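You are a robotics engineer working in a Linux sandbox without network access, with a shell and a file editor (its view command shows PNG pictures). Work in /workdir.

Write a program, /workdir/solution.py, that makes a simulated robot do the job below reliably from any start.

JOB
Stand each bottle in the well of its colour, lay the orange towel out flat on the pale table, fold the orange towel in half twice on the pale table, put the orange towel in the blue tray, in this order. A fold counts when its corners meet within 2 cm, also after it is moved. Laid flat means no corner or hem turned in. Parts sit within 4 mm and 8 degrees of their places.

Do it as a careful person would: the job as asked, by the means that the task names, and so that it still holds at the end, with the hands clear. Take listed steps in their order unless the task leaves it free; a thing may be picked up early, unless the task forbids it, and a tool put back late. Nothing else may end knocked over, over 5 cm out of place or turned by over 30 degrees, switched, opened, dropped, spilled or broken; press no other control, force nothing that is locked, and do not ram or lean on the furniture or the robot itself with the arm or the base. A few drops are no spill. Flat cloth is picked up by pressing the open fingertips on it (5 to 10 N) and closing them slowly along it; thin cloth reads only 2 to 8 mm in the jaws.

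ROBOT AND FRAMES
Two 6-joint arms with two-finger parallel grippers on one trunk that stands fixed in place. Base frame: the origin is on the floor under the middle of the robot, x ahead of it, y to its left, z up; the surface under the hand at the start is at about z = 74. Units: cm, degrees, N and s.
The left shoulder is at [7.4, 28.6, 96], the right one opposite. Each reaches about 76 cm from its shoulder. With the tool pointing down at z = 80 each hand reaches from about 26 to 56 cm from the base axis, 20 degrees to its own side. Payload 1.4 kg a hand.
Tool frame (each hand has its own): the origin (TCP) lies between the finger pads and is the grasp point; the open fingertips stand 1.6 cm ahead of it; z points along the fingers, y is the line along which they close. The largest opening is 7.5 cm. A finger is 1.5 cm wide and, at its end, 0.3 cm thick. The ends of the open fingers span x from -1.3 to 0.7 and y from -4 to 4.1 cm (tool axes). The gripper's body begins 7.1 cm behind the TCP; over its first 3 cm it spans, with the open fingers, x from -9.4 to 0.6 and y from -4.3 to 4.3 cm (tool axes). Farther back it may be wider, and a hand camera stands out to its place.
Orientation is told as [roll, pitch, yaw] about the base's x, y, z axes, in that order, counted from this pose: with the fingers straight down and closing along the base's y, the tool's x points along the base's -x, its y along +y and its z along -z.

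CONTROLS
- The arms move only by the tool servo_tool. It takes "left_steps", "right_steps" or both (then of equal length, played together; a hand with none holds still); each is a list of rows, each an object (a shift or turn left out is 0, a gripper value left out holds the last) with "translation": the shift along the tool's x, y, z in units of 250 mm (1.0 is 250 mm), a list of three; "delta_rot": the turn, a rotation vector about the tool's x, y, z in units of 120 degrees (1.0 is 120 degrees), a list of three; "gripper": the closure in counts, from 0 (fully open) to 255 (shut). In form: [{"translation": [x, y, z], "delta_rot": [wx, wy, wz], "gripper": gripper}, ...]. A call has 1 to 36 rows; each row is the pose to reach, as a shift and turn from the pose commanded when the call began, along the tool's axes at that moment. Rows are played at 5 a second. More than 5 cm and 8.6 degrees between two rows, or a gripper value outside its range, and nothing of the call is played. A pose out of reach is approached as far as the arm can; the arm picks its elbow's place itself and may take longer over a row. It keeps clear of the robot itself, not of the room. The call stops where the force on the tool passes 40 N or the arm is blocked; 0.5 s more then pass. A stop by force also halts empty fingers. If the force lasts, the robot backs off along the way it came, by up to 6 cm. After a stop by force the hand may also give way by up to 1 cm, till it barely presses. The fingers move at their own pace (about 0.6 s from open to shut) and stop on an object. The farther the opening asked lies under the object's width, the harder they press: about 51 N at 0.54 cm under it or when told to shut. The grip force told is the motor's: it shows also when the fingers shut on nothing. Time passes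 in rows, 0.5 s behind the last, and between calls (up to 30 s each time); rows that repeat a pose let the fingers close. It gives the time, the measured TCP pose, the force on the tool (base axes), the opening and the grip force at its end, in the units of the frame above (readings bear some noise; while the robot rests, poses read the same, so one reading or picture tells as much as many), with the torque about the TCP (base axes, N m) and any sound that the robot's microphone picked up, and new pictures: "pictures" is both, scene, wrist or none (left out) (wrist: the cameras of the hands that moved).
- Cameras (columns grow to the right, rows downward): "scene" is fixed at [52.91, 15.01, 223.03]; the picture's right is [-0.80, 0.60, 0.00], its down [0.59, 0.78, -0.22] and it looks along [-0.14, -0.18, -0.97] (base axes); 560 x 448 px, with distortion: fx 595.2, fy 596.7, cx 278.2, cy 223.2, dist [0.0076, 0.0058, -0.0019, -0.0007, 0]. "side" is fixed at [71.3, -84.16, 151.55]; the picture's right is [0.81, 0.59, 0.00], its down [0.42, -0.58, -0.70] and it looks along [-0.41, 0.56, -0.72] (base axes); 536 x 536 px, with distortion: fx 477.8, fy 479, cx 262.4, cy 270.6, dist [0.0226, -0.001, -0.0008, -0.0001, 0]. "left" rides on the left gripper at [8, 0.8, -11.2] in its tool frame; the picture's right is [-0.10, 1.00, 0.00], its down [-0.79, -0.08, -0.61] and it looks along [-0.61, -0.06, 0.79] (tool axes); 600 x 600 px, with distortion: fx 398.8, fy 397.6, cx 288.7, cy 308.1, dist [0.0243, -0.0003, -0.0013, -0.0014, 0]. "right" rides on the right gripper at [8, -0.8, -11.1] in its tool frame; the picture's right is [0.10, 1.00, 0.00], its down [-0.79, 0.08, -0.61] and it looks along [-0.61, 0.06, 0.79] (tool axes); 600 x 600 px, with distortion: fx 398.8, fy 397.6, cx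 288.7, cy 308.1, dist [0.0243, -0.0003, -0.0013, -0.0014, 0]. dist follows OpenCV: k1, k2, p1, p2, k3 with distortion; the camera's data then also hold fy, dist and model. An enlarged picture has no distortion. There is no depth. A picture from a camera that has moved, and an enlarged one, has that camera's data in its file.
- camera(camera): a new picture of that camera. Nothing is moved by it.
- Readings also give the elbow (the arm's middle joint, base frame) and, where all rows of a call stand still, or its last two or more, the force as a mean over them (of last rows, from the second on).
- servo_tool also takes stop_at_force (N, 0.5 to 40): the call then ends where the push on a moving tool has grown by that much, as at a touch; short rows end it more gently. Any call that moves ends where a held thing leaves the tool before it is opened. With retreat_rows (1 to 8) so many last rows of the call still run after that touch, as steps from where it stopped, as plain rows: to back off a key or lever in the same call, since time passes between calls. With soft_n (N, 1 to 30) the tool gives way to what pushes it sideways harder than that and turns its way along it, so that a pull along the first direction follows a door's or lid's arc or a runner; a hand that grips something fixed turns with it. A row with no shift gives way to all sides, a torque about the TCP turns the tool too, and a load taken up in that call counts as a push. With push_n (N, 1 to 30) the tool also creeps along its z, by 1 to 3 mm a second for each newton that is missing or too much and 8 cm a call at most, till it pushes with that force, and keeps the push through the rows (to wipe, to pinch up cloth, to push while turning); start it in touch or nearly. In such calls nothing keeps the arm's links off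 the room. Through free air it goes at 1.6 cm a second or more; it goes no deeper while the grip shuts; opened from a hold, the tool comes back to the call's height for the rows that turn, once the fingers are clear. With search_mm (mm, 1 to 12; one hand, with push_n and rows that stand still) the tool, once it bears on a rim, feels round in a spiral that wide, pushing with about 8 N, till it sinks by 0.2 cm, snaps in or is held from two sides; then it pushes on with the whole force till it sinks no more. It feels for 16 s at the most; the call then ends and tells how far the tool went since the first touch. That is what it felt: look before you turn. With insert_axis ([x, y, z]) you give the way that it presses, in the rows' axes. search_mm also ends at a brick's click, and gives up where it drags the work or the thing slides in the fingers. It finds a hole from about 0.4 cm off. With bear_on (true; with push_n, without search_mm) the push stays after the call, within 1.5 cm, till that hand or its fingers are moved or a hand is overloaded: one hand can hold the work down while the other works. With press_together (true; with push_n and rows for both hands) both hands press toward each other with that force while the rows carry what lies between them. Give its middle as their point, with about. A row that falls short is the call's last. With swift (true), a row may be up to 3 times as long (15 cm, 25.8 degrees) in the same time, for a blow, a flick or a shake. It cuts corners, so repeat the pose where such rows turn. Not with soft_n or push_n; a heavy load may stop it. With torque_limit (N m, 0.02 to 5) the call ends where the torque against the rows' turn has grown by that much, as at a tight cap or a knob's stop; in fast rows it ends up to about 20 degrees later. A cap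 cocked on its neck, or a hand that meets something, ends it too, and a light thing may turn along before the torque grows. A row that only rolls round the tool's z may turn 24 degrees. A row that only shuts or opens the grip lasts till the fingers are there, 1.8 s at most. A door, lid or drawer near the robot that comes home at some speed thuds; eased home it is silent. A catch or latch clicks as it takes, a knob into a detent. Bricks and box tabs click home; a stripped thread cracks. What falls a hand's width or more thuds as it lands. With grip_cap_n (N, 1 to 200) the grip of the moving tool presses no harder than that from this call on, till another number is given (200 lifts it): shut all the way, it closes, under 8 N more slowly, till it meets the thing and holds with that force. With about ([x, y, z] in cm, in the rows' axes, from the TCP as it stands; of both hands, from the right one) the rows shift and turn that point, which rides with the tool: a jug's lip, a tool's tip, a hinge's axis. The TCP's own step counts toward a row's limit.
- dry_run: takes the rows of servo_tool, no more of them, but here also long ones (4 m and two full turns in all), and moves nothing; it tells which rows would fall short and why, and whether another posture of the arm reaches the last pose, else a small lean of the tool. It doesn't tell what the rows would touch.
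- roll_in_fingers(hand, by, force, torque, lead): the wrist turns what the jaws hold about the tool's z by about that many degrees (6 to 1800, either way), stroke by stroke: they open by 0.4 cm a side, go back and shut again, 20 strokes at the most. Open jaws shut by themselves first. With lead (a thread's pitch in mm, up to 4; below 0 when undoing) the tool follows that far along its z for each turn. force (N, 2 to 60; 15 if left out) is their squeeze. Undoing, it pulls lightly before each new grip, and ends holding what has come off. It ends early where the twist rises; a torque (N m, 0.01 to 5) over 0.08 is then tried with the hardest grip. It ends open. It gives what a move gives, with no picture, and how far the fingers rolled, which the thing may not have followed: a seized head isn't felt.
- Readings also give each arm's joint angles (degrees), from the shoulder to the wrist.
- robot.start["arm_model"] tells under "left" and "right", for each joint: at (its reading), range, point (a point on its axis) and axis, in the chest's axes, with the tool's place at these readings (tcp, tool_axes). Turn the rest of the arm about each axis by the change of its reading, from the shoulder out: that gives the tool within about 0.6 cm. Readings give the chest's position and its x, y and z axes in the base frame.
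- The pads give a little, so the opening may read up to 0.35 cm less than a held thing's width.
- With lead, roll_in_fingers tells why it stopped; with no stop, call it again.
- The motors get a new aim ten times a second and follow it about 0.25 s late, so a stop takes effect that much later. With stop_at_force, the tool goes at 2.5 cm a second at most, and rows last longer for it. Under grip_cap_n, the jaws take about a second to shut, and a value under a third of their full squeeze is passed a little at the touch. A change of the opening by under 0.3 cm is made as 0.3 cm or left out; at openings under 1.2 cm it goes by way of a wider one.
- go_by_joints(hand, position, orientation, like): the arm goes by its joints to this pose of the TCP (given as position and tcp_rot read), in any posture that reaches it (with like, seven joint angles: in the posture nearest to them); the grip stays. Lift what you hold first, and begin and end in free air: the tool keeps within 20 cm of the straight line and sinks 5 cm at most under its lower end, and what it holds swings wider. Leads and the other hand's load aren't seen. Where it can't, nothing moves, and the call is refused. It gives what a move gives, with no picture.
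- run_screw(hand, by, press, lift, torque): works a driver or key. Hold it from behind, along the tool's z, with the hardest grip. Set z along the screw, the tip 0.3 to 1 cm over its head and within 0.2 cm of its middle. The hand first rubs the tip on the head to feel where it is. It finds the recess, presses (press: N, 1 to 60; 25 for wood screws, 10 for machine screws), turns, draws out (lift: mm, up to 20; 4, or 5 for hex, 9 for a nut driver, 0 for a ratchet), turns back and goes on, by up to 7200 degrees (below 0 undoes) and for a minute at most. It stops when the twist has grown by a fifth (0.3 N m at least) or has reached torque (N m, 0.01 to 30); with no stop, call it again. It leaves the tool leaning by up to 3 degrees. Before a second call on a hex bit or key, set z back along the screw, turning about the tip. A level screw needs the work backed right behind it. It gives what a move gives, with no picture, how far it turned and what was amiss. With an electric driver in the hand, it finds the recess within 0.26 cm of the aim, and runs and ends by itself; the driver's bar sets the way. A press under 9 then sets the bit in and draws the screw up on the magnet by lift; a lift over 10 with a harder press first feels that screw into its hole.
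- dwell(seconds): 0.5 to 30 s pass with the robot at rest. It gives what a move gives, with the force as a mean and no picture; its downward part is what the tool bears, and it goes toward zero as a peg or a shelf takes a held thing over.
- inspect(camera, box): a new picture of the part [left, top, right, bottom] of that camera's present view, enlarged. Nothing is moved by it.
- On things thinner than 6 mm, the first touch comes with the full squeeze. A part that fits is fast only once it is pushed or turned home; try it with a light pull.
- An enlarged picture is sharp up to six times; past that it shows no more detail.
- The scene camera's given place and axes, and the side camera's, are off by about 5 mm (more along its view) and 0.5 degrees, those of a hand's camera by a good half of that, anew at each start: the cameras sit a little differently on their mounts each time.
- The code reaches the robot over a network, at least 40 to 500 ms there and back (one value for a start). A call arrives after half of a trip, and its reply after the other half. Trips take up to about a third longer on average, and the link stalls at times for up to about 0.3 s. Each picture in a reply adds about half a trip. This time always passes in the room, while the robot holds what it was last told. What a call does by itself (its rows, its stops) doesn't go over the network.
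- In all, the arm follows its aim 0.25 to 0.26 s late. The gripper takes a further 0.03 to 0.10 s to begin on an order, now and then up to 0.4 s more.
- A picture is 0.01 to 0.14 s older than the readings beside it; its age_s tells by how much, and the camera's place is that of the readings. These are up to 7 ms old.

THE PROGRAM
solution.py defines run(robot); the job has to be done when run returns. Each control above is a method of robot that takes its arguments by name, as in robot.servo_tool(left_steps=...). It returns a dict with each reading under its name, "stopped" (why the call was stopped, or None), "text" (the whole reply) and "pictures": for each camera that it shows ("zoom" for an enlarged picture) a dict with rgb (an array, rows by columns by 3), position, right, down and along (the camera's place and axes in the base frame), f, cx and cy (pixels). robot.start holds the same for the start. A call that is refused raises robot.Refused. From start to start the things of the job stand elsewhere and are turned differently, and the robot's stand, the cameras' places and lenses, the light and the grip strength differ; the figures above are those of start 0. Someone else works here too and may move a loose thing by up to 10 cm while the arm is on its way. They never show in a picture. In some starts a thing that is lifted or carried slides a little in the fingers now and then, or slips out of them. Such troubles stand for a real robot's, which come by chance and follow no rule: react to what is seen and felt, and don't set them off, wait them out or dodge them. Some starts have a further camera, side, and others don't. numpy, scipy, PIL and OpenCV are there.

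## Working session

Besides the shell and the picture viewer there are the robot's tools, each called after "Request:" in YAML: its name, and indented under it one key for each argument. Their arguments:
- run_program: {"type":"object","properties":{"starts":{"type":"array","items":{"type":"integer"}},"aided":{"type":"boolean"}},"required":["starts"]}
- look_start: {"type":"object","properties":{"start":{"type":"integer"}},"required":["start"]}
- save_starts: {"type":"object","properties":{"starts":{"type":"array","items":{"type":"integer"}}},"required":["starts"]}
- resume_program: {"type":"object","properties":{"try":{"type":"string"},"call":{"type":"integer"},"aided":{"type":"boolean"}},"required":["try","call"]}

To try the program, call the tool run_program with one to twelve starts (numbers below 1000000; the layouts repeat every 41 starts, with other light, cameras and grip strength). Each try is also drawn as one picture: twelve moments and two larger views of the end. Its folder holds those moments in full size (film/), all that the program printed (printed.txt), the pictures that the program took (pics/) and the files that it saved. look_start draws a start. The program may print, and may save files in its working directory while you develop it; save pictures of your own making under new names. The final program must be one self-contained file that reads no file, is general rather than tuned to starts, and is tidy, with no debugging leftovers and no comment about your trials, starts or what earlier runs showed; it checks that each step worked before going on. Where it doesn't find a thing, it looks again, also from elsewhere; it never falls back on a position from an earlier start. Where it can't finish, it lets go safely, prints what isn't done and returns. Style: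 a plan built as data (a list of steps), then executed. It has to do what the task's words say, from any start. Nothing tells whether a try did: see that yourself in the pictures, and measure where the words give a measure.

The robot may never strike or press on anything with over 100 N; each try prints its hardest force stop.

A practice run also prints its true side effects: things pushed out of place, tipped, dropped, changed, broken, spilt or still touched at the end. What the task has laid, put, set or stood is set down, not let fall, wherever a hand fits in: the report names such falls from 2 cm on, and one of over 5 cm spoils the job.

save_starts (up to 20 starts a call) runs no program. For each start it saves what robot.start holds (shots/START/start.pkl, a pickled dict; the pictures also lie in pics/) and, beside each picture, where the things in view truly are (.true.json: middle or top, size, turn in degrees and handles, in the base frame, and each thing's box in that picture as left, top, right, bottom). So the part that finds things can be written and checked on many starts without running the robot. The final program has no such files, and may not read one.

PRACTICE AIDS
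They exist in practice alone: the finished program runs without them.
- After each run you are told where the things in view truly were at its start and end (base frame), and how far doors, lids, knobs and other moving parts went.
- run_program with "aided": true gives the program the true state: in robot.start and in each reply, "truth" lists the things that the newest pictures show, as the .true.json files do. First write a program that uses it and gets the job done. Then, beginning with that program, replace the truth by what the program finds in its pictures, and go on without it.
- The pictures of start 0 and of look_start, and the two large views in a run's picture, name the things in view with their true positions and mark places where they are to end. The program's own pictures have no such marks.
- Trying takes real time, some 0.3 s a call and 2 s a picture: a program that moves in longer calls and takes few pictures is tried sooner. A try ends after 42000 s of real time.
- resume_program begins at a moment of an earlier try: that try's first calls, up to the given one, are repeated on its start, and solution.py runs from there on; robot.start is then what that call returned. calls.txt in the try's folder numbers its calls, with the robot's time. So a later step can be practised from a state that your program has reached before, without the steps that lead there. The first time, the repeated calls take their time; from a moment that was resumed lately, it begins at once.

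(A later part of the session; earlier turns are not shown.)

```bash
cd /workdir; sed -n 1,400p src/p8_towel.py
```

```text
# ---------------------------------------------------------------- laying the towel flat

WORK_AREA = Grid((17, -62), (70, 16), 4)
HIGH_REACH = 73.8

# How corners are pinched: how far from the near edge, and how far the jaws are open, turned and tilted.
# Two layers are taken nearly square to the edge, or the outer one would go slack between the hands.
Grip = namedtuple("Grip", "layers depth opening splay tilt")
SINGLE, DOUBLE = Grip(1, 3.5, 5.8, SPLAY, 1.5), Grip(2, 4.6, 6.7, 12.0, 6.5)


def survey_tray(rig, room):
    for _ in range(3):
        view = rig.look(TABLE.corners())
        with contextlib.suppress(Trouble):
            room.tray = find_tray(view, behind_arms(rig, view.table_points()))
            break
    return view


def survey_towel(rig, room, height=LAYER):
    """With the arms out of the way, find the tray and the towel's outline."""
    raise_hands(rig, room.obstacles())
    clear_view(rig, WORK_AREA.points(), room.obstacles())
    hidden = partial(behind_arms, rig)
    rough = find_towel(survey_tray(rig, room), hidden).points[::8]
    room.towel = find_towel(rig.look(np.vstack([rough + way for way in circle(3, count=8)])),
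                            hidden, height)
    dbg_towel(room)  #dbg


def plan_lane(obstacles):
    """The room beside the flat towel where it fits best, and the frame of its near edge there."""
    x, y, facing = combinations((23, 25, 27), np.arange(-24, 3, 0.5), range(-16, 17, 4))
    x += abs(facing) / 5
    hems = at_height(combinations(np.linspace(-3, 48, 35), TOWEL_WIDTH * np.r_[-0.5, 0.5]).T, 0)
    points = at_height(np.c_[x, y], BOARD_Z)[:, None] + hems @ turn_by(-facing[:, None] * UP)
    gap = np.min([box_distance(box, at_height(points, box.pose.p[2])).min(1) for box in obstacles], 0)
    best = np.argmin(np.maximum(6 - gap, 0) ** 2 + 99 * (gap < -0.4) + ((x - 23) / 2) ** 2
                     + ((y + 5) / 8) ** 2 + (facing / 8) ** 2)
    return gap[best], frame([x[best], y[best], TABLE_Z], facing[best])


def push_tray(rig, room, by):
    """Push the tray's outer wall: from within to move it aside, and from without to bring it back."""
    before, obstacles = room.tray.p, room.obstacles(but=["tray"])
    wall = -TRAY_SIZE[1] / 2 + 0.2 + 0.9 * np.sign(by)
    tips = placed(room.tray, [[0, wall + 2 * np.sign(by), 2], [0, wall - by, 2]])
    yaw, lean = combinations(bearing(room.tray.R[:, 1]) - np.r_[0, 180], range(-24, 25, 8))[..., None]
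    ways = tip_pose(tips, attitude(yaw + [0, 0], lean))
    cost = (lean[:, 0] / 10) ** 2 + awkwardness(rig, "right", ways, obstacles, 7.0).max(1)
    cost += awkwardness(rig, "right", aloft(chosen(ways, np.s_[:, 0])), obstacles, 7.0)
    dbg("push tray", by, cost.min(), yaw[cost.argmin()], lean[cost.argmin()])  #dbg
    if np.isinf(cost.min()):
        raise Trouble("the tray's wall is out of reach")
    start, end = (chosen(ways, (cost.argmin(), k)) for k in (0, 1))
    hover(rig, {"right": start}, room.obstacles(), 7.0)
    rig.go("right", start, stop_at_force=12)
    room.tray_shift += by
    rig.move({"right": [end, shifted(end, unit(start.p - end.p))]}, speed=5)
    rig.move({"right": [shifted(rig.arms["right"].aim, 4 * UP)]})
    survey_towel(rig, room)
    dbg("tray moved", (before - room.tray.p) @ room.tray.R)  #dbg
    room.tray_shift += np.clip((before - room.tray.p) @ room.tray.R[:, 1] / by - 1, -1, 0.3) * by


def spare_room(room, by=0.0):
    """The room beside the flat towel if the tray is moved aside by so much."""
    tray = slab(shifted(room.tray, -by * room.tray.R[:, 1]), TRAY_SIZE, 0.5)
    return plan_lane(room.obstacles(but=["tray"]) + [tray])[0]


def make_room(rig, room):
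    """Move the tray aside as far as the towel needs, over bare table only."""
    need = next((by for by in (3, 4.5, 6, 7.5, 9) if spare_room(room, by) > 4.3), 10)
    beyond = TRAY_SIZE[1] / 2 + np.arange(3.0, need + 2)
    rows = placed(room.tray, at_height(combinations(-beyond, range(-17, 18))[::-1].T, 0))
    clear_view(rig, rows, room.obstacles())
    view = rig.look(rows)
    taken = (sample(wooden(view), view.pixel(rows)) < 0.5) & view.shows(rows, 2) & ~behind_arms(rig, rows)
    blocked = beyond[taken.reshape(len(beyond), -1).mean(1) > 0.15] - TRAY_SIZE[1] / 2
    dbg("make room", need, taken.reshape(len(beyond), -1).mean(1))  #dbg
    by = np.min(blocked - 1.5, initial=need)
    if by < 1:
        raise Trouble("there is no bare table beside the tray")
    push_tray(rig, room, by)


def confirm_towel(rig, room, hand, point):
    """Make sure, by the camera of a hovering hand, that the towel still lies as it did at this point."""
    view, loop = rig.hand_view(hand), room.towel.points
    inward = unit(np.cross(UP, np.roll(loop, -8, 0) - np.roll(loop, 8, 0)))
    near = norm((loop - point)[:, :2]) < 9
    bare = wooden(view) & (tint(view)[..., 0] < 0.24)
    cloth = coloured(view, "orange") & (view.rgb[..., 0] > 110)
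    for depth, wrong in ((2.5, bare), (-2.5, cloth)):
        probes = np.array([at_height(loop + depth * inward, z)[near] for z in (TABLE_Z, point[2])])
        seen = view.shows(probes).all(0)
        dbg("confirm", hand, depth, seen.sum(), np.sum(sample(wrong, view.pixel(probes)).min(0) > 0.5))  #dbg
        if np.sum(sample(wrong, view.pixel(probes)).min(0) > 0.5) > 0.3 * seen.sum() + 3:
            raise Trouble("the towel is not where it was")


def take_edge(rig, room, corners, grip, goal, splay):
    """Pinch up the corners of the towel's near edge, to lay them down at the frame goal.

    Gives the hands' yaws to the edge, and where each holds the cloth, counted from its corner.
    """
    line, height = edge_between(*corners), grip.layers * LAYER
    corners, pinches, then = dict(zip(HANDS, corners)), {}, {}
    for hand, side in HANDS.items():
        anchor = corners[hand] + line.R @ [grip.depth, -2.7 * side, height]
        pinches[hand] = Pinch(anchor, bearing(line.R[:, 0]) - side * grip.splay, grip.opening, grip.tilt)
        end = Pose(placed(goal, local(line, anchor) + 3 * UP),
                   goal.R @ turn("z", side * (splay + grip.splay)))
        then[hand] = joined(end, inverted(Pose(anchor, line.R)))
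    cost, poses = plan_pinches(rig, pinches, room.obstacles(), 6, then)
    dbg("take edge", cost, {h: (yaw_of(p.R).round(), p.R[:, 2]) for h, p in poses.items()})  #dbg
    if np.isinf(cost):
        raise Trouble("the towel's corners are out of reach")
    hover(rig, poses, room.obstacles(), grip.opening)
    for hand in HANDS:
        confirm_towel(rig, room, hand, corners[hand] + (height + 0.8) * UP)
    pinned = pinch_cloth(rig, pinches, poses)
    dbg_hold(rig)  #dbg
    if grip.layers > 1 and min(arm.opening for arm in rig.arms.values()) < 0.42:
        raise Trouble("a layer of the towel was left behind")
    return ({hand: yaw_to_cloth(pinches[hand], poses[hand]) for hand in HANDS},
            {hand: (pinned[hand] - corners[hand]) @ line.R for hand in HANDS})


def corner_pairs(outline):
    """Pairs of a left and a right corner, the likeliest ends of a near, short edge first."""
    pairs = []
    for left, right in itertools.permutations(find_corners(outline), 2):
        line, apart = edge_between(left.point, right.point), norm(left.point - right.point)
        facing = abs(bearing(line.R[:, 0]))
        if facing < 100 and 9 < apart < 36:
            cloth = local(line, outline.points)[:, 0]
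            doubt = (np.sqrt(min(left.flaw, 16)) + np.sqrt(min(right.flaw, 16))
                     + max(facing - 30, 0) / 10 + line.p[0] / 4 + min(-cloth.min(), cloth.max()) / 3
                     + abs(apart - TOWEL_WIDTH) / (4 if apart < TOWEL_WIDTH else 2))
            pairs.append((doubt, left, right))
    return [pair[1:] for pair in sorted(pairs, key=lambda pair: pair[0])]


def open_edge(outline):
    """The left and right end of a short edge that lies open toward the robot, if there is one."""
    if area_within(outline.points) < 0.5 * TOWEL_LENGTH * TOWEL_WIDTH:
        return None
    for left, right in corner_pairs(outline):
        facing = bearing(left.point - right.point) - 90
        if (abs(norm(left.point - right.point) - TOWEL_WIDTH + 0.8) < 1.8 and abs(facing) < 45
                and all(corner.flaw < 6 and abs(wrapped(bearing(corner.inward) - facing + 45 * side)) < 20
                        for corner, side in ((left, 1), (right, -1)))):
            return left.point, right.point
    return None


def tip_pinches(outline, tip, depth):
    """Pinches at a tip of the towel, and beside it in case it lies against something."""
    for steps in (0, 10, -10, 20, -20):
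        loop = np.roll(outline.points, -norm(outline.points - tip).argmin() - steps, 0)
        inward = unit(np.cross(UP, loop[10] - loop[-10]))
        yield Pinch(loop[0] + depth * inward + 1.4 * UP, bearing(inward), 6.2, 8.0 if depth < 6.2 else 3.0)


def take_tip(rig, room, lane, hands, tips, depth=4.3):
    """Pinch up the first of these tips that is in reach; gives the hand and its yaw to the cloth."""
    for tip, hand in itertools.product(tips, hands):
        later = Pose(placed(lane, [15, 12 * HANDS[hand], 10]), lane.R @ turn("z", -18 * HANDS[hand]))
        for pinch in tip_pinches(room.towel, tip, depth + 0.5 * (room.misses % 3)):
            then = {hand: joined(later, inverted(frame(pinch.anchor, pinch.inward)))}
            # Only one way round leaves the wrist the turn that it needs to hang the towel up.
            cost, poses = plan_pinches(rig, {hand: pinch}, room.obstacles(), 12, then, [90 * HANDS[hand]])
            dbg("tip", hand, pinch.anchor, round(pinch.inward), cost)  #dbg
            if np.isfinite(cost):
                hover(rig, poses, room.obstacles(), pinch.opening)
                room.misses += 1
                pinch_cloth(rig, {hand: pinch}, poses)
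                room.misses = 0
                return hand, yaw_to_cloth(pinch, poses[hand])
    raise Trouble("no tip of the towel is in reach")


def tips_near(outline, spot, spread):
    """The outline's tips, those first that are likeliest the corner which is looked for at a spot."""
    return [corner.point for corner in sorted(find_corners(outline), key=lambda corner: (
        norm(corner.point - spot) / spread + np.sqrt(min(corner.flaw, 25))))]


# The yaw of a hand to cloth that it caught from below, and that so leaves it on its camera's side.
CAUGHT = 180
HANG_HEIGHT = 67.0


def hang(rig, room, lane, hand, yaw):
    """Let the towel hang from one hand alone, high over the lane."""
    other = opposite(hand)
    if rig.arms[other].opening < 3:
        rig.set_jaws([other], FULL_OPENING, rest=2)
    raise_hands(rig, room.obstacles(), [other])
    make_way(rig, other, room.obstacles() + [hanging_room(rig, hand)])
    over = partial(station, {hand: yaw}, Pose(lane.p * [1, 0.55, 1], lane.R), 14)
    halfway = (rig.arms[hand].tip[2] - TABLE_Z + HANG_HEIGHT) / 2
    carry(rig, [over(halfway, 0, -110, 60, 45), over(HANG_HEIGHT, 0, -180, 40, 90)], room.obstacles(), speed=18)


def hanging_room(rig, hand):
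    return Box(frame(rig.arms[hand].tip - 28 * UP, 0), 16 * UP, 9.0)


def level_poses(rig, hand, point, obstacles, places, lean, roll, dislike):
    """Nearly level poses that face a point from these places (back, down).

    dislike gives the cost of the bearing that they face.
    """
    yaw, more, twist = combinations(range(-140, 141, 10), (-20, -13, -6, 0, 6), (-30, -15, 0, 15, 30))
    R = attitude(yaw, lean + more) @ turn_by(np.outer(roll + twist, UP))
    poses = [Pose(point - back * heading(yaw) - down * UP, R) for back, down in places]
    motion = norm(inverse(hand, poses[0]) - inverse(hand, rig.arms[hand].aim))
    cost = dislike(yaw) + (more / 12) ** 2 + (twist / 25) ** 2 + (motion / 150) ** 2 + sum(
        awkwardness(rig, hand, pose, obstacles + [PLATE_BERTH], FULL_OPENING) for pose in poses)
    k = cost.argmin(); dbg("level pose", hand, point, yaw[k], lean + more[k], roll + twist[k], cost[k])  #dbg
    if np.isinf(cost.min()):
        raise Trouble("the hanging towel's end is out of reach")
    return [chosen(pose, cost.argmin()) for pose in poses]


def find_lowest(rig, room, hand):
    """The lowest point of the hanging towel, as a hand's camera sees it from two sides at its level."""
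    top, obstacles = rig.arms[opposite(hand)].tip, room.obstacles()
    lowest, sights = top - 49 * UP, []

    def seen_already(yaw):
        return sum((np.maximum(45 - abs(wrapped(yaw - bearing(ray))), 0) / 12) ** 2 for _, ray in sights[-1:])

    for _ in range(6):
        pose, = level_poses(rig, hand, lowest, obstacles, [(15, -4)], 72, 0, seen_already)
        approach(rig, {hand: pose}, obstacles + [hanging_room(rig, opposite(hand))],
                 opening=FULL_OPENING, rest=1)
        sight = sight_lowest(rig.hand_view(hand))
        if not sight:
            lowest = top + 0.75 * (lowest - top)
        elif abs(sight[1][2]) > 0.22:
            lowest = lowest + 0.7 * (crossing([sight], lowest)[0] - lowest)
        else:
            sights = sights[-1:] + [sight]
            lowest, miss = crossing(sights, lowest)
            dbg("lowest", lowest - top, miss, sight[1]); dbg("     ", *_true_towel())  #dbg
            if sights[0][1] @ sight[1] < 0.95 and miss < 1.3 and norm((lowest - top)[:2]) < 16:
                return lowest
        lowest = top + np.clip(lowest - top, [-10, -10, -55], [10, 10, -22])
    raise Trouble("the hanging towel's end cannot be made out")


def catch_lowest(rig, room, hand):
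    """Take the lowest point of the hanging towel, which is always a corner.

    The hand comes with its camera up, so that its slanting fingers reach no cloth higher up.
    """
    top, obstacles = rig.arms[opposite(hand)].tip, room.obstacles()
    for attempt in range(3):
        goal = find_lowest(rig, room, hand) + (1.9 + 0.7 * attempt) * UP
        start, *way = level_poses(rig, hand, goal, obstacles, [(9, 2.5), (-0.3, 2.5), (-0.3, 0)], 80, 180,
                                  lambda yaw: heading(yaw) @ (goal - top) / 4)
        approach(rig, {hand: start}, obstacles + [hanging_room(rig, opposite(hand))])
        rig.go(hand, *way, speed=14)
        if PICS: rig.hand_view(hand)  #dbg
        rig.set_jaws([hand], 0.0)
        rig.call("dwell", seconds=1.0)
        if PICS: rig.hand_view(hand); dbg("caught", hand_span(rig), rig.arms[hand].opening, *_true_towel())  #dbg
        if hand in holding(rig):
            return
        rig.go(hand, start, opening=FULL_OPENING)
    raise Trouble(f"the {hand} hand missed the hanging towel's end")


def tip_over(rig, room, lane, yaws, high):
    """Turn the towel that hangs from the high hand end over end, with the other hand at its foot."""
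    length = 0.92 * hand_span(rig)
    span = max(0.54 * length, 19)
    top, drop = HANG_HEIGHT - 5, np.sqrt(max(length ** 2 - span ** 2, 0))
    first, last = (station(yaws, shifted(lane, HANDS[hand] * (6 - span / 2) * lane.R[:, 1]), 15,
                           paired(hand, top, top - drop), span, paired(hand, -140, -60), 60,
                           paired(hand, 70, 30)) for hand in (high, opposite(high)))
    level = station(yaws, lane, 13, top - drop / 2, max(length, span), -90, 60, 30)
    if PICS: carry(rig, [first, level], room.obstacles(), speed=18); dbg_side(rig, 32)  #dbg
    if PICS: return carry(rig, [last], room.obstacles(), speed=18)  #dbg
    carry(rig, [first, level, last], room.obstacles(), speed=18)


# Speed, rest and places (ahead, height) that lay a hanging towel away from the robot. Its free end
# has to touch down slowly and at a flat angle, or the hem gets tucked under.
LAYING_AWAY = [(12, 4, [(1.5, 45.5)]), (6, 0, [(3, 44.5), (18, 37.5)]), (15, 0, [(26, 28), (33, 17), (37, 5)])]


def exchange_corner(rig, room, lane, yaws, hand):
    """Lay a hand's end of the diagonal away, and take the corner beside the other end; gives its yaw."""
    pair = partial(paired, hand)
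    for speed, rest, places in LAYING_AWAY:
        carry(rig, [station(yaws, lane, pair(ahead, 9), pair(height + 1, 9), 24, pair(-130, -50), 60, pair(45, 0))
                    for ahead, height in places], room.obstacles(), speed=speed, rest=rest)
    let_go(rig, {hand: lane.R[:, 0]}, room.obstacles())
    spot = placed(lane, [8, 12 * HANDS[hand], 0])
    clear_view(rig, spot + circle(12), room.obstacles(), [hand])
    room.towel = find_towel(rig.look_around(spot, 26), partial(behind_arms, rig))
    dbg_side(rig)  #dbg
    tips = [tip for tip in tips_near(room.towel, spot, 2.5) if norm(tip - spot) < 15]
    return take_tip(rig, room, lane, [hand], tips[:2])[1]


def stretch(rig, room, lane, yaws):
    """Lift the towel and draw it taut between the hands; gives the span for that."""
    over, slack = partial(station, yaws, lane, 12), max(0.85 * hand_span(rig), 17)
    carry(rig, [over(24, slack, -SPLAY, 60), over(42, slack, -10, 60)], room.obstacles())
    carry(rig, [over(42, 52, -35, 60)], room.obstacles(), stop_at_force=7)
    dbg("span", slack, hand_span(rig) - 0.7)  #dbg
    dbg_side(rig, 32)  #dbg
    return hand_span(rig) - 0.7


def take_short_edge(rig, room, lane, unfolding):
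    """Go from corner to corner of the crumpled towel, up to a short edge; gives the yaws and span.

    The hand that came second leads the next time, since its side of the towel hangs out best.
    """
    spot = placed(lane, [5, 12 * HANDS[room.lead], 0])
    tips = tips_near(room.towel, spot, 9) + list(room.towel.points[::30])
    # With both fingertips on the cloth, a pinch takes the top layer alone and so undoes folds.
    high, yaw = take_tip(rig, room, lane, [room.lead, opposite(room.lead)], tips, 7.2 if unfolding else 4.3)
    mishaps = 0
    for _ in range(7):
        low = room.lead = opposite(high)
        dbg_cap()  #dbg
        yaws = {high: yaw, low: CAUGHT}
        try:
            hang(rig, room, lane, high, yaw)
            catch_lowest(rig, room, low)
            diagonal = hand_span(rig) > 47
            tip_over(rig, room, lane, yaws, high)
            if diagonal:
                yaws[low] = exchange_corner(rig, room, lane, yaws, low)
            if not diagonal or yaw == CAUGHT:
                high, yaw = low, yaws[low]
                continue
            span = stretch(rig, room, lane, yaws)
            if 20.5 < span < 31.5:
                return yaws, span
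        except Trouble:
            dbg("MISHAP", sys.exc_info()[1])  #dbg
            mishaps += 1
            if mishaps > 1 or high not in holding(rig):
                raise
    raise Trouble("no short edge of the towel came to hand")


def shake_out(rig, room, lane, yaws, span):
    """Lay the hanging towel away from the robot, so that its free end lies open."""
    for speed, rest, places in LAYING_AWAY:
        carry(rig, [station(yaws, lane, *place, span, 0, 60) for place in places], room.obstacles(),
              speed=speed, rest=rest)
    let_go(rig, dict.fromkeys(yaws, -lane.R[:, 0]), room.obstacles())


def hand_span(rig):
    return norm(rig.arms["left"].tip - rig.arms["right"].tip)


def taut_span(width, holds, grip):
    return width + holds["left"][1] - holds["right"][1] + 0.3 + 0.03 * grip.splay


def lift_edge(rig, room, lane, corners):
    """Lift the towel by the corners of its near edge; gives the hands' yaws and span."""
    yaws, holds = take_edge(rig, room, corners, SINGLE, lane, -SPLAY)
    over, span = partial(station, yaws, edge_between(*corners)), taut_span(TOWEL_WIDTH, holds, SINGLE)
    carry(rig, [over(4, 9, span, -SPLAY, 30), over(8, 28, span, -SPLAY / 2, 45)], room.obstacles(), speed=16)
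    return yaws, span


def glance(rig, near, height):
    """The outline of what lies beyond the frame near, while the hands hold the towel."""
    view = rig.look(placed(near, rectangle(46, TOWEL_WIDTH + 10) + [29, 0, 0]))
    return find_towel(view, partial(behind_arms, rig), height)


def draw_out(rig, room, lane, yaws, span):
    """Set the hanging towel's free end down far away, and draw the rest back to the robot."""
    over, obstacles = partial(station, yaws, lane), room.obstacles()
    reach = next(ahead for ahead in np.arange(52, 0, -0.5) if all(
        norm((placed(lane, [ahead, side * span / 2, 0]) - shoulder(hand))[:2]) < HIGH_REACH
        for hand, side in HANDS.items()))
    carry(rig, [over(26, 47, span, 0, 60), over(reach, 45.5, span, 0, 60)], obstacles, speed=16, rest=4)
    carry(rig, [over(reach - back, height, span, 0, 60) for back, height in ((0, 43.3), (3, 41.3), (7, 38.5))],
          obstacles, speed=6)
    carry(rig, [over(reach - 19, 27, span, -10, 45), over(max(reach - 30, 11), 16, span, -20, 30),
                over(6.5, 7, span, -SPLAY, 20), over(0.5, 1.6, span, -SPLAY, 15)],
          obstacles + [PLATE_BERTH._replace(rounding=3.8)], speed=11)
    dbg_hold(rig)  #dbg
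```

```bash
cd /workdir; sed -n 400,760p src/p8_towel.py; cat src/p9_job.py
```

```text
    dbg_hold(rig)  #dbg
    let_go(rig, {hand: -lane.R @ heading(-side * SPLAY) for hand, side in HANDS.items()},
           obstacles, (0.7, 1.8))


def flatten_towel(rig, room):
    """Hanging free opens one end of the towel, so it is laid out one way and then the other."""
    lane, edge = plan_lane(room.obstacles())[1], room.laid != "folded" and open_edge(room.towel)
    room.tries["edge"] += 1
    if edge and room.tries["edge"] == 2:
        slide_towel(rig, room, edge_between(*edge), [0], [6],
                    [((5, aside), (5, -aside)) for aside in (11, 9)])
        survey_towel(rig, room)
        return
    if edge and room.tries["edge"] < 5:
        yaws, span = lift_edge(rig, room, lane, edge)
        lay_out = draw_out if room.laid is shake_out else shake_out
    else:
        unfolding, room.laid = room.laid == "folded", None
        yaws, span = take_short_edge(rig, room, lane, unfolding)
        lay_out = shake_out
    room.laid, room.tries["edge"] = lay_out, 0
    lay_out(rig, room, lane, yaws, span)
    dbg("LAID", lay_out.__name__)  #dbg
    survey_towel(rig, room)


def lies_flat(room):
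    sharp = [corner for corner in find_corners(room.towel) if corner.flaw < 8]
    return len(sharp) == 4 and has_size(room, WHOLE_WIDTH, WHOLE_LENGTH, 1.2)


# ---------------------------------------------------------------- folding and putting away

WHOLE_LENGTH, WHOLE_WIDTH = (43.5, 46.2), (27.8, 31.6)
HALF_LENGTH, HALF_WIDTH = (20.2, 23.8), (12.5, 16.5)

# The hands rise from the near edge and fall to 2 cm short of their goal, through places (ahead,
# height, share of the splay). There the crease should lie at depths from the far edge. The goal is
# the mirror image of the hold, less short at the left and right end, and aside to the left.
Fold = namedtuple("Fold", "grip rise fall depths short aside gain")
# Lifting the whole towel's edge high draws its far end into reach. Its upper half is laid a little
# to the left, since the second fold will need less cloth for the inner layer than for the outer.
FIRST_FOLD = Fold(SINGLE, [(5, 6, -1), (6, 27, -0.4), (12, 17, 0)],
                  [(-7, 14.5, 0.3), (-2.7, 10, 0.7), (0, 3.3, 1)], (23.15, 22.85), (1.7, 1.0), 1.0, 1.8)
SECOND_FOLD = Fold(DOUBLE, [(6, 6, -1), (10, 8.5, -0.4)],
                   [(-8, 10.5, 0), (-3, 8.5, 0.6), (0, 4.5, 1)], (15.5, 15.5), (0.3, 0.0), 0.0, 0.0)


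def plan_slide(rig, obstacles, now, goal, spots):
    """The cost and the hands' ways for sliding the towel by two spots on it."""
    twist = wrapped(bearing(goal.R[:, 0]) - bearing(now.R[:, 0]))
    yaw, lean, later = combinations(range(-180, 180, 15), *[range(-30, 31, 15)] * 2)[..., None]
    shares = np.linspace(0, 1, 7)
    frames = Pose(now.p + np.minimum(2 * shares[:, None], 1) * (goal.p - now.p),
                  turn("z", shares * twist) @ now.R)
    R = attitude(yaw + shares * twist, lean + shares * (later - lean))
    ways = {hand: tip_pose(frames.p + frames.R @ at_height(spot, 2 * LAYER), R)
            for hand, spot in zip(HANDS, spots)}
    return best_pair(ways, {
        hand: (np.hypot(lean, later)[:, 0] / 30) ** 2
        + awkwardness(rig, hand, way, obstacles, 6.0).max(1)
        + awkwardness(rig, hand, aloft(chosen(way, np.s_[:, 0])), obstacles, 6.0)
        for hand, way in ways.items()})


def slide_towel(rig, room, now, twists, places, holds):
    """Press open fingers on the towel and slide it, with the first of these choices that will do."""
    obstacles = room.obstacles()
    lane = plan_lane(obstacles)[1]
    for twist, ahead, spots in itertools.product(twists, places, holds):
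        goal = Pose(placed(lane, [ahead, 0, 0]), lane.R @ turn("z", twist))
        cost, ways = plan_slide(rig, obstacles, now, goal, spots)
        dbg("slide", spots, twist, cost, {h: (yaw_of(w.R)[[0, -1]], w.R[[0, -1], 2, 0]) for h, w in ways.items()})  #dbg
        if np.isfinite(cost):
            break
    else:
        raise Trouble("the towel cannot be slid from where it lies")
    hover(rig, {hand: chosen(way, 0) for hand, way in ways.items()}, obstacles, 6.0)
    rig.travel({hand: [chosen(way, 0)] for hand, way in ways.items()}, speed=8, loaded=True)
    rig.travel({hand: [chosen(way, k) for k in (0, 0, 0, *range(len(way.p)))]
                for hand, way in ways.items()}, speed=5, push_n=2)
    rig.move({hand: [shifted(arm.aim, 2.5 * UP)] for hand, arm in rig.arms.items()})


def turn_towel(rig, room):
    """Slide the halved towel round, so that its hems lie to the right."""
    sheet = fit_sheet(room.towel)
    facing = bearing(sheet.pose.R[:, 0]) - 90 * (sheet.sides[0] < sheet.sides[1])
    slide_towel(rig, room, frame(sheet.pose.p, facing), (-92, -80), (18.5, 15.5),
                [((-7.5, aside), (7.5, -aside)) for aside in (10.5, 7.5)])
    survey_towel(rig, room, 2 * LAYER)


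def take_middle(rig, room, end):
    """Pinch up both ends of the flat towel's middle line; gives the hands' yaws and that line.

    The jaws close a little askew, which sets the far half off to the left: the second fold will
    need less cloth for its inner layer than for its outer one.
    """
    sheet = fit_sheet(room.towel)
    if norm((placed(sheet.pose, [0, 12.6, 0]) - shoulder("left"))[:2]) > 50:
        slide_towel(rig, room, sheet.pose, [0], [16], [((-back, 10.5), (-back, -10.5)) for back in (13, 9)])
        survey_towel(rig, room)
    corners, opening = fit_sheet(room.towel).corners, OPENING
    ends = corners[[3, 2]] + 22.6 * unit(corners[:2] - corners[[3, 2]])
    line, width = edge_between(*ends), norm(ends[0] - ends[1])
    way = bearing(line.R[:, 0]) - SKEW
    pinches = {hand: Pinch(placed(line, [0, side * (width / 2 - 2), LAYER]) + opening / 2 * heading(way),
                           way, opening, 0, 0) for hand, side in HANDS.items()}
    cost, poses = plan_pinches(rig, pinches, room.obstacles(), 0.5,
                               dict.fromkeys(HANDS, joined(end, inverted(line))))
    dbg("take middle", cost, line.p, {h: (yaw_of(p.R).round(), p.R[:, 2]) for h, p in poses.items()})  #dbg
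    if np.isinf(cost):
        raise Trouble("the towel's middle is out of reach")
    hover(rig, poses, room.obstacles(), opening)
    for hand, point in zip(HANDS, ends):
        confirm_towel(rig, room, hand, point + 1.4 * UP)
        descend(rig, hand, shifted(poses[hand], UP), 0.15)
    pinned = pinch_cloth(rig, pinches, {hand: shifted(arm.aim, -UP) for hand, arm in rig.arms.items()}, True)
    dbg("pinned", {h: local(line, p) for h, p in pinned.items()}); dbg_hold(rig, True)  #dbg
    return {hand: yaw_to_cloth(pinches[hand], poses[hand]) for hand in HANDS}, line


OPENING, SKEW, LEAN = 5.0, 11.0, (67, 45)


def halve_towel(rig, room):
    """Lift the towel by its middle till the halves hang together, and draw them back to the robot.

    The hands lean so far that the bend under them makes up for the bend at the table.
    """
    obstacles = room.obstacles()
    lane = plan_lane(obstacles)[1]
    yaws, line = take_middle(rig, room, Pose(placed(lane, [10, 0, 2]), lane.R @ turn("y", -30)))
    over, span, room.laid = partial(station, yaws), hand_span(rig) + 0.4, "folded"
    carry(rig, [over(line, 0, 12, span, 0, 20), over(line, 0, 23.5, span, 0, 30, 20),
                over(lane, 39, 23, span, 0, 30, LEAN)], obstacles, 9, speed=12, rest=4)
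    dbg_side(rig)  #dbg
    for speed, path in ((6, [(37, 21.8, LEAN), (24, 15.3, LEAN)]), (12, [(16, 7, 40), (10, 2, 25)])):
        carry(rig, [over(lane, ahead, height, span, 0, 30, lean) for ahead, height, lean in path],
              obstacles, 9, speed=speed)
        dbg_side(rig)  #dbg
    let_go(rig, dict.fromkeys(HANDS, -lane.R[:, 0]), obstacles)
    survey_towel(rig, room, 2 * LAYER)


def nudge(rig, room, hand, anchor, way, by):
    """Draw the top layer a little way toward an anchor, by a pinch that is only begun."""
    pinch, obstacles = Pinch(anchor, way, 7.0, 0.0), room.obstacles()
    cost, poses = plan_pinches(rig, {hand: pinch}, obstacles, 5)
    dbg("nudge", hand, anchor, way, by, cost)  #dbg
    if np.isinf(cost):
        raise Trouble("the towel's top layer is out of reach")
    hover(rig, poses, obstacles, pinch.opening)
    rig.go(hand, *(shifted(poses[hand], z * UP) for z in (2.5, 1, 0)), loaded=True)
    gather(rig, {hand: pinch}, poses, pinch.opening - by)
    if PICS: rig.hand_view(hand); dbg("     ", *_true_towel())  #dbg
    rig.go(hand, Pose(rig.arms[hand].pose.p + 4 * UP, poses[hand].R), speed=8)
    if PICS: rig.hand_view(hand); dbg("     ", *_true_towel())  #dbg


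def fold_towel(rig, room, fold):
    """Lay the near edge on the far one."""
    sheet, obstacles, grip = fit_sheet(room.towel), room.obstacles(), fold.grip
    near, width = edge_between(*sheet.corners[:2]), max(sheet.sides[0], sheet.sides[2] - 0.5)
    yaws, holds = take_edge(rig, room, sheet.corners[:2], grip,
                            Pose(placed(near, [22, 0, 0]), near.R), grip.splay)
    over, span, thick = partial(station, yaws), taut_span(width, holds, grip), grip.layers * LAYER

    def ending(short):
        return edge_between(*(
            placed(far, holds[hand] * [-1, 1, 0] + [-by, fold.aside + side * width / 2, 0])
            for (hand, side), by in zip(HANDS.items(), short)))

    def arc(line, path):
        return [over(line, ahead, height, span, share * grip.splay, 25) for ahead, height, share in path]

    carry(rig, arc(near, fold.rise), obstacles, speed=12)
    far = find_far_edge(glance(rig, near, thick), near, sheet.sides[2] + 0.3)
    dbg("far edge", local(near, far.p), bearing(far.R[:, 0]) - bearing(near.R[:, 0]), holds)  #dbg
    dbg_side(rig)  #dbg
    carry(rig, arc(ending(np.add(fold.short, 2)), fold.fall), obstacles, speed=10)
    # The crease rolls on by half of the way that the hands go.
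    behind = find_crease(glance(rig, near, 2 * thick), far, width, fold.depths)
    end = ending(fold.short - np.clip(fold.gain * behind, -2, 3))
    carry(rig, [over(end, 0, 0.8 + 2 * thick, min(span, hand_span(rig)), grip.splay, 25)],
          obstacles, speed=5)
    dbg_hold(rig)  #dbg
    let_go(rig, {hand: far.R @ heading(side * grip.splay) for hand, side in HANDS.items()},
           obstacles, (2.2, 3.3))
    room.packet_facing = 0.0
    survey_towel(rig, room, 2 * thick)


def has_size(room, across, ahead, ragged=2.4):
    """Whether the towel is a neat rectangle whose sides are within these bounds."""
    sheet = fit_sheet(room.towel)
    least, most = np.transpose(2 * [across, ahead])
    return sheet.ragged < ragged and np.all((least < sheet.sides) & (sheet.sides < most))


def is_turned(room):
    return has_size(room, HALF_LENGTH, WHOLE_WIDTH)


def is_halved(room):
    return has_size(room, WHOLE_WIDTH, HALF_LENGTH) or is_turned(room)


def is_quartered(room, ragged=2.4):
    return has_size(room, HALF_LENGTH, HALF_WIDTH, ragged) or has_size(room, HALF_WIDTH, HALF_LENGTH, ragged)


def is_stowed(room):
    inside = np.all(abs(local(room.tray, room.towel.points))[:, :2] < TRAY_SIZE[:2] / 2)
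    return inside and is_quartered(room, 4)


def tray_walls(tray):
    length, width, height = TRAY_SIZE
    return [slab(shifted(tray, tray.R @ [x * length / 2, y * width / 2, 0]),
                 np.array([abs(y) * length, abs(x) * width, height]) + 0.2)
            for x, y in ((1, 0), (-1, 0), (0, 1), (0, -1))]


def sloping(hand, yaw, line, place, tilt):
    """A station for a hand whose fingers, one above the other, lean along a line by tilt."""
    return {hand: Pose(placed(line, place), line.R @ attitude(yaw, 0, -np.sign(yaw) * tilt))}, 8


def take_spine(rig, room, spine):
    """Nip the folded towel's second crease like a book's spine; gives the tool's axes in its frame.

    A deeper bite would take in more of the upper half than of the lower, and drag it askew.
    The left hand leans away from the hems, to leave room there for the right one.
    """
    hand, obstacles, widths = "left", room.obstacles(), np.r_[np.arange(6.5, 1.2, -0.5), 0]
    pinch = Pinch(placed(spine, [2.0, -1.5, 5.8]), bearing(spine.R[:, 0]), widths[0], 56.0)
    cost, poses = plan_pinches(rig, {hand: pinch}, obstacles, 4, None, [-90], (24, 30, 36))
    dbg("spine", cost, yaw_of(poses[hand].R), poses[hand].R[:, 2])  #dbg
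    if np.isinf(cost):
        raise Trouble("the folded towel is out of reach")
    hover(rig, poses, obstacles, pinch.opening)
    confirm_towel(rig, room, hand, spine.p + 3.5 * UP)
    descend(rig, hand, poses[hand], 0.2)
    aim = rig.arms[hand].aim
    rig.move({hand: [closed_to(pinch, aim, max(width, 1)) for width in widths]}, opening=widths)
    check_hold(rig, [hand])
    dbg_hold(rig)  #dbg
    return spine.R.T @ aim.R


def to_upper_finger(R):
    return R[..., 1] * np.sign(R[..., 2:, 1])


def plan_scoop(rig, obstacles, hems):
    """The cost, the yaw and the right hand's way from beyond the spine, along under the hems."""
    yaw, tilt = combinations([-90], (60, 64, 68, 72))
    R = hems.R @ attitude(yaw, 0, -np.sign(yaw) * tilt)
    way = [tip_pose(placed(hems, [*place, 0.7]) + FULL_OPENING / 2 * to_upper_finger(R), R)
           for place in ((0.5, 8.5), (3.5, 6), (3.5, -1.5))]
    cost = ((tilt - 75) / 6) ** 2 + sum(
        awkwardness(rig, "right", poses, obstacles + [PLATE_BERTH], FULL_OPENING)
        for poses in (aloft(way[0]), *way))
    return cost.min(), yaw[cost.argmin()], [chosen(poses, cost.argmin()) for poses in way]


def take_hems(rig, room):
    """Clamp all layers of the folded towel flat at its hems; gives the yaw and the hems' frame.

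    The left hand turns the towel by its spine and lifts that, so that a finger can get underneath.
    """
    sheet, obstacles = fit_sheet(room.towel), room.obstacles()
    edges = [edge_between(sheet.corners[k - 1], sheet.corners[k]) for k in range(4)]
    k = np.argmax([edge.R[:, 0] @ heading(room.packet_facing) for edge in edges])
    nip = take_spine(rig, room, edges[k])

    def turned(edge, twist):
        centre = sheet.pose.p + min(abs(twist) / 10, 3) * edges[k].R[:, 1]
        return Pose(centre + turn("z", twist) @ (edge.p - sheet.pose.p), turn("z", twist) @ edge.R)

    def lifting(twist, height):
        spine = turned(edges[k], twist)
        return {"left": joined(spine, Pose(np.r_[1.4 + height ** 2 / 45, -1.5, height], turn("y", 36) @ nip))}, 7

    cost, yaw, way, twist = min(
        ((*plan_scoop(rig, obstacles, turned(edges[k - 3], twist)),
          twist) for twist in np.arange(-10, -61, -10) - bearing(edges[k].R[:, 0])),
        key=lambda plan: plan[0] + abs(plan[3]) / 100)
    dbg("scoop", cost, yaw, twist, way[0].R[:, 2])  #dbg
    if np.isinf(cost):
        raise Trouble("the folded towel's hems are out of reach")
    room.packet_facing += twist
    carry(rig, [lifting(share * twist, 2.6) for share in (0, 0.33, 0.67, 1)] + [lifting(twist, 6.5)],
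          obstacles, speed=5)
    hover(rig, {"right": way[0]}, obstacles, FULL_OPENING)
    descend(rig, "right", way[0], 0.25)
    if PICS: rig.hand_view("right")  #dbg
    beneath, under = (shifted(rig.arms["right"].aim, pose.p - way[0].p) for pose in way[1:])
    if PICS: rig.go("right", beneath, speed=6); rig.hand_view("right")  #dbg
    rig.go("right", beneath, under, speed=5)
    if PICS: rig.hand_view("right")  #dbg
    carry(rig, [lifting(twist, 3.5)], obstacles, speed=6)
    widths = np.r_[np.arange(7.0, 1.2, -0.6), 0]
    rig.move({"right": [shifted(under, (max(width, 1.6) - FULL_OPENING) / 2 * to_upper_finger(under.R))
                        for width in widths]}, opening=widths)
    dbg_hold(rig, True)  #dbg
    rig.set_jaws(["left"], [1.5, 2.5, 3.5, 4.5])
    raise_hands(rig, obstacles, ["left"])
    make_way(rig, "left", obstacles)
    check_hold(rig, ["right"])
    return yaw, turned(edges[k - 3], twist)


def plan_lay(rig, obstacles, tray, yaw):
    """How far along the tray the towel is laid, and how far the right hand can lean at the end."""
    ahead, tilt = combinations((0, 1.2, 2.4), range(10, 61, 5))
    cost = ahead - tilt / 3 + sum(awkwardness(rig, "right", tip_pose(
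        placed(tray, [-back, -1.5, height]) + np.outer(ahead, tray.R[:, 0]),
        tray.R @ attitude(yaw, 0, -np.sign(yaw) * (tilt - less))), obstacles + [PLATE_BERTH], 3.6) / 4
        for back, height, less in ((7, 2.4, 0), (11, 5.4, 15)))
    dbg("lay", ahead[cost.argmin()], tilt[cost.argmin()], cost.min())  #dbg
    return shifted(tray, ahead[cost.argmin()] * tray.R[:, 0]), tilt[cost.argmin()]


def put_in_tray(rig, room):
    """Carry the folded towel hanging from its hems, and lay it along the tray toward the robot."""
    yaw, hems = take_hems(rig, room)

    def along(line, *places):
        return [sloping("right", yaw, line, [ahead, -1.5, height], tilt) for ahead, height, tilt in places]

    carry(rig, along(hems, (5, 8, 50), (10, 16, 28), (15, 28, 10)), room.obstacles(), speed=10)
    dbg_hold(rig, True)  #dbg
    for _ in range(3):
        tray = room.tray
        carry(rig, along(tray, (8, 28, 15)), room.obstacles(), speed=12)
        survey_tray(rig, room)
        if norm(room.tray.p - tray.p) < 2:
            break
    obstacles, room.packet_facing = room.obstacles(but=["tray"]) + tray_walls(room.tray), -90
    line, tilt = plan_lay(rig, obstacles, room.tray, yaw)
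    carry(rig, along(line, (8, 19.5, 20), (2.5, 14, 35)), obstacles, speed=6)
    dbg_side(rig, 18)  #dbg
    carry(rig, along(line, (-3, 8, min(tilt + 15, 45)), (-7, 2.2, tilt)), obstacles, speed=7)
    dbg_hold(rig, True)  #dbg
    aim = rig.arms["right"].aim
    rig.move({"right": [shifted(aim, tilt / 55 * to_upper_finger(aim.R))]}, speed=3, opening=[2, 3, 3.8],
             loaded=True)
    rig.move({"right": [tip_pose(*along(line, (-11, 5.4, tilt - 15))[0][0]["right"])]}, speed=8)
    survey_towel(rig, room, 4 * LAYER)


# ---------------------------------------------------------------- the job

# act makes one attempt and looks at its outcome, done judges that outcome, recover makes ready for
# another attempt after a mishap, and needs is the step whose outcome this one builds on.
Step = namedtuple("Step", "name act done recover attempts needs")


def recover_bottles(rig, room):
    if not holds_bottle(rig, room):
        room.held = None
        rig.set_jaws(HANDS, 3.9, grip_cap_n=200)
    survey_bench(rig, room)
    if room.held:
        park_bottle(rig, room)


def recover_towel(rig, room):
    """Lay down whatever cloth the hands still hold, and look at it afresh."""
    hands = holding(rig)
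    if hands:
        lane, arms = plan_lane(room.obstacles())[1], rig.arms
        tips = np.array([arms[hand].tip for hand in hands])
        for hand in set(HANDS) - set(hands):
            rig.set_jaws([hand], 5.0)
            raise_hands(rig, room.obstacles(), [hand])
        drop = tips[:, 2].max() - TABLE_Z - 3.5
        with contextlib.suppress(Trouble):
            if drop > 20 and len(hands) == 1:
                make_way(rig, opposite(hands[0]), room.obstacles())
            way = placed(lane, [30, 0, 0]) - tips.mean(0) if drop > 20 else 0
            carry(rig, [({hand: Pose(at_height(tip + way * along, tip[2] - drop * down), arms[hand].aim.R)
                          for hand, tip in zip(hands, tips)}, 40) for along, down in ((0.7, 0.3), (1, 1))],
                  room.obstacles(but=["tray"]), speed=12)
    rig.set_jaws(HANDS, 5.0)
    survey_towel(rig, room)


def build_plan():
    """The steps of the job, in their order."""
    ready = Step("calibrate the arms and the cameras", calibrate, lambda room: room.calibrated,
                 lambda rig, room: raise_hands(rig, []), 3, None)
    bench = Step("find the bottles' holder", survey_bench, lambda room: room.holder,
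                 recover_bottles, 3, ready)
    bottles = Step("stand each bottle in its well", seat_next_bottle, all_seated,
                   recover_bottles, 30, bench)
    found = Step("find the towel and the tray", survey_towel, lambda room: room.towel and room.tray,
                 recover_towel, 3, bottles)
    roomy = Step("make room for the towel", make_room, lambda room: room.tray and spare_room(room) > 3.6,
                 recover_towel, 2, found)
    flat = Step("lay the towel out flat", flatten_towel, lies_flat, recover_towel, 30, found)
    halved = Step("fold the towel in half", halve_towel, is_halved, recover_towel, 8, flat)
    turned = Step("turn the halved towel", turn_towel, is_turned, recover_towel, 10, halved)
    quartered = Step("fold the towel in half again", partial(fold_towel, fold=SECOND_FOLD), is_quartered,
                     recover_towel, 8, turned)
    stowed = Step("put the towel in the tray", put_in_tray, is_stowed, recover_towel, 8, quartered)
    tidy = Step("put the tray back", lambda rig, room: push_tray(rig, room, -room.tray_shift),
                lambda room: abs(room.tray_shift) < 2, recover_towel, 3, None)
    return [ready, bench, bottles, found, roomy, flat, halved, turned, quartered, stowed, tidy]


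def carry_out(rig, room, step):
    """Attempt a step until it is done, making good the steps that it builds on if need be."""
    while not step.done(room):
        if room.tries[step.name] >= step.attempts or step.needs and not carry_out(rig, room, step.needs):
            return False
        room.tries[step.name] += 1
        dbg("STEP", step.name, room.tries[step.name]); dbg_cap()  #dbg
        for action in (step.act, step.recover, step.recover, step.recover):
            try:
                action(rig, room)
                break
            except Trouble as trouble:
                print(f"{step.name}: {trouble}")
                dbg("TROUBLE", trouble)  #dbg
    return True


def run(robot):
    rig, room, undone = Rig(robot), Room(), []
    for step in build_plan():
        if step.needs in undone or not carry_out(rig, room, step):
            undone.append(step)
    print("Not done: " + "; ".join(step.name for step in undone) if undone else "The job is done.")
```

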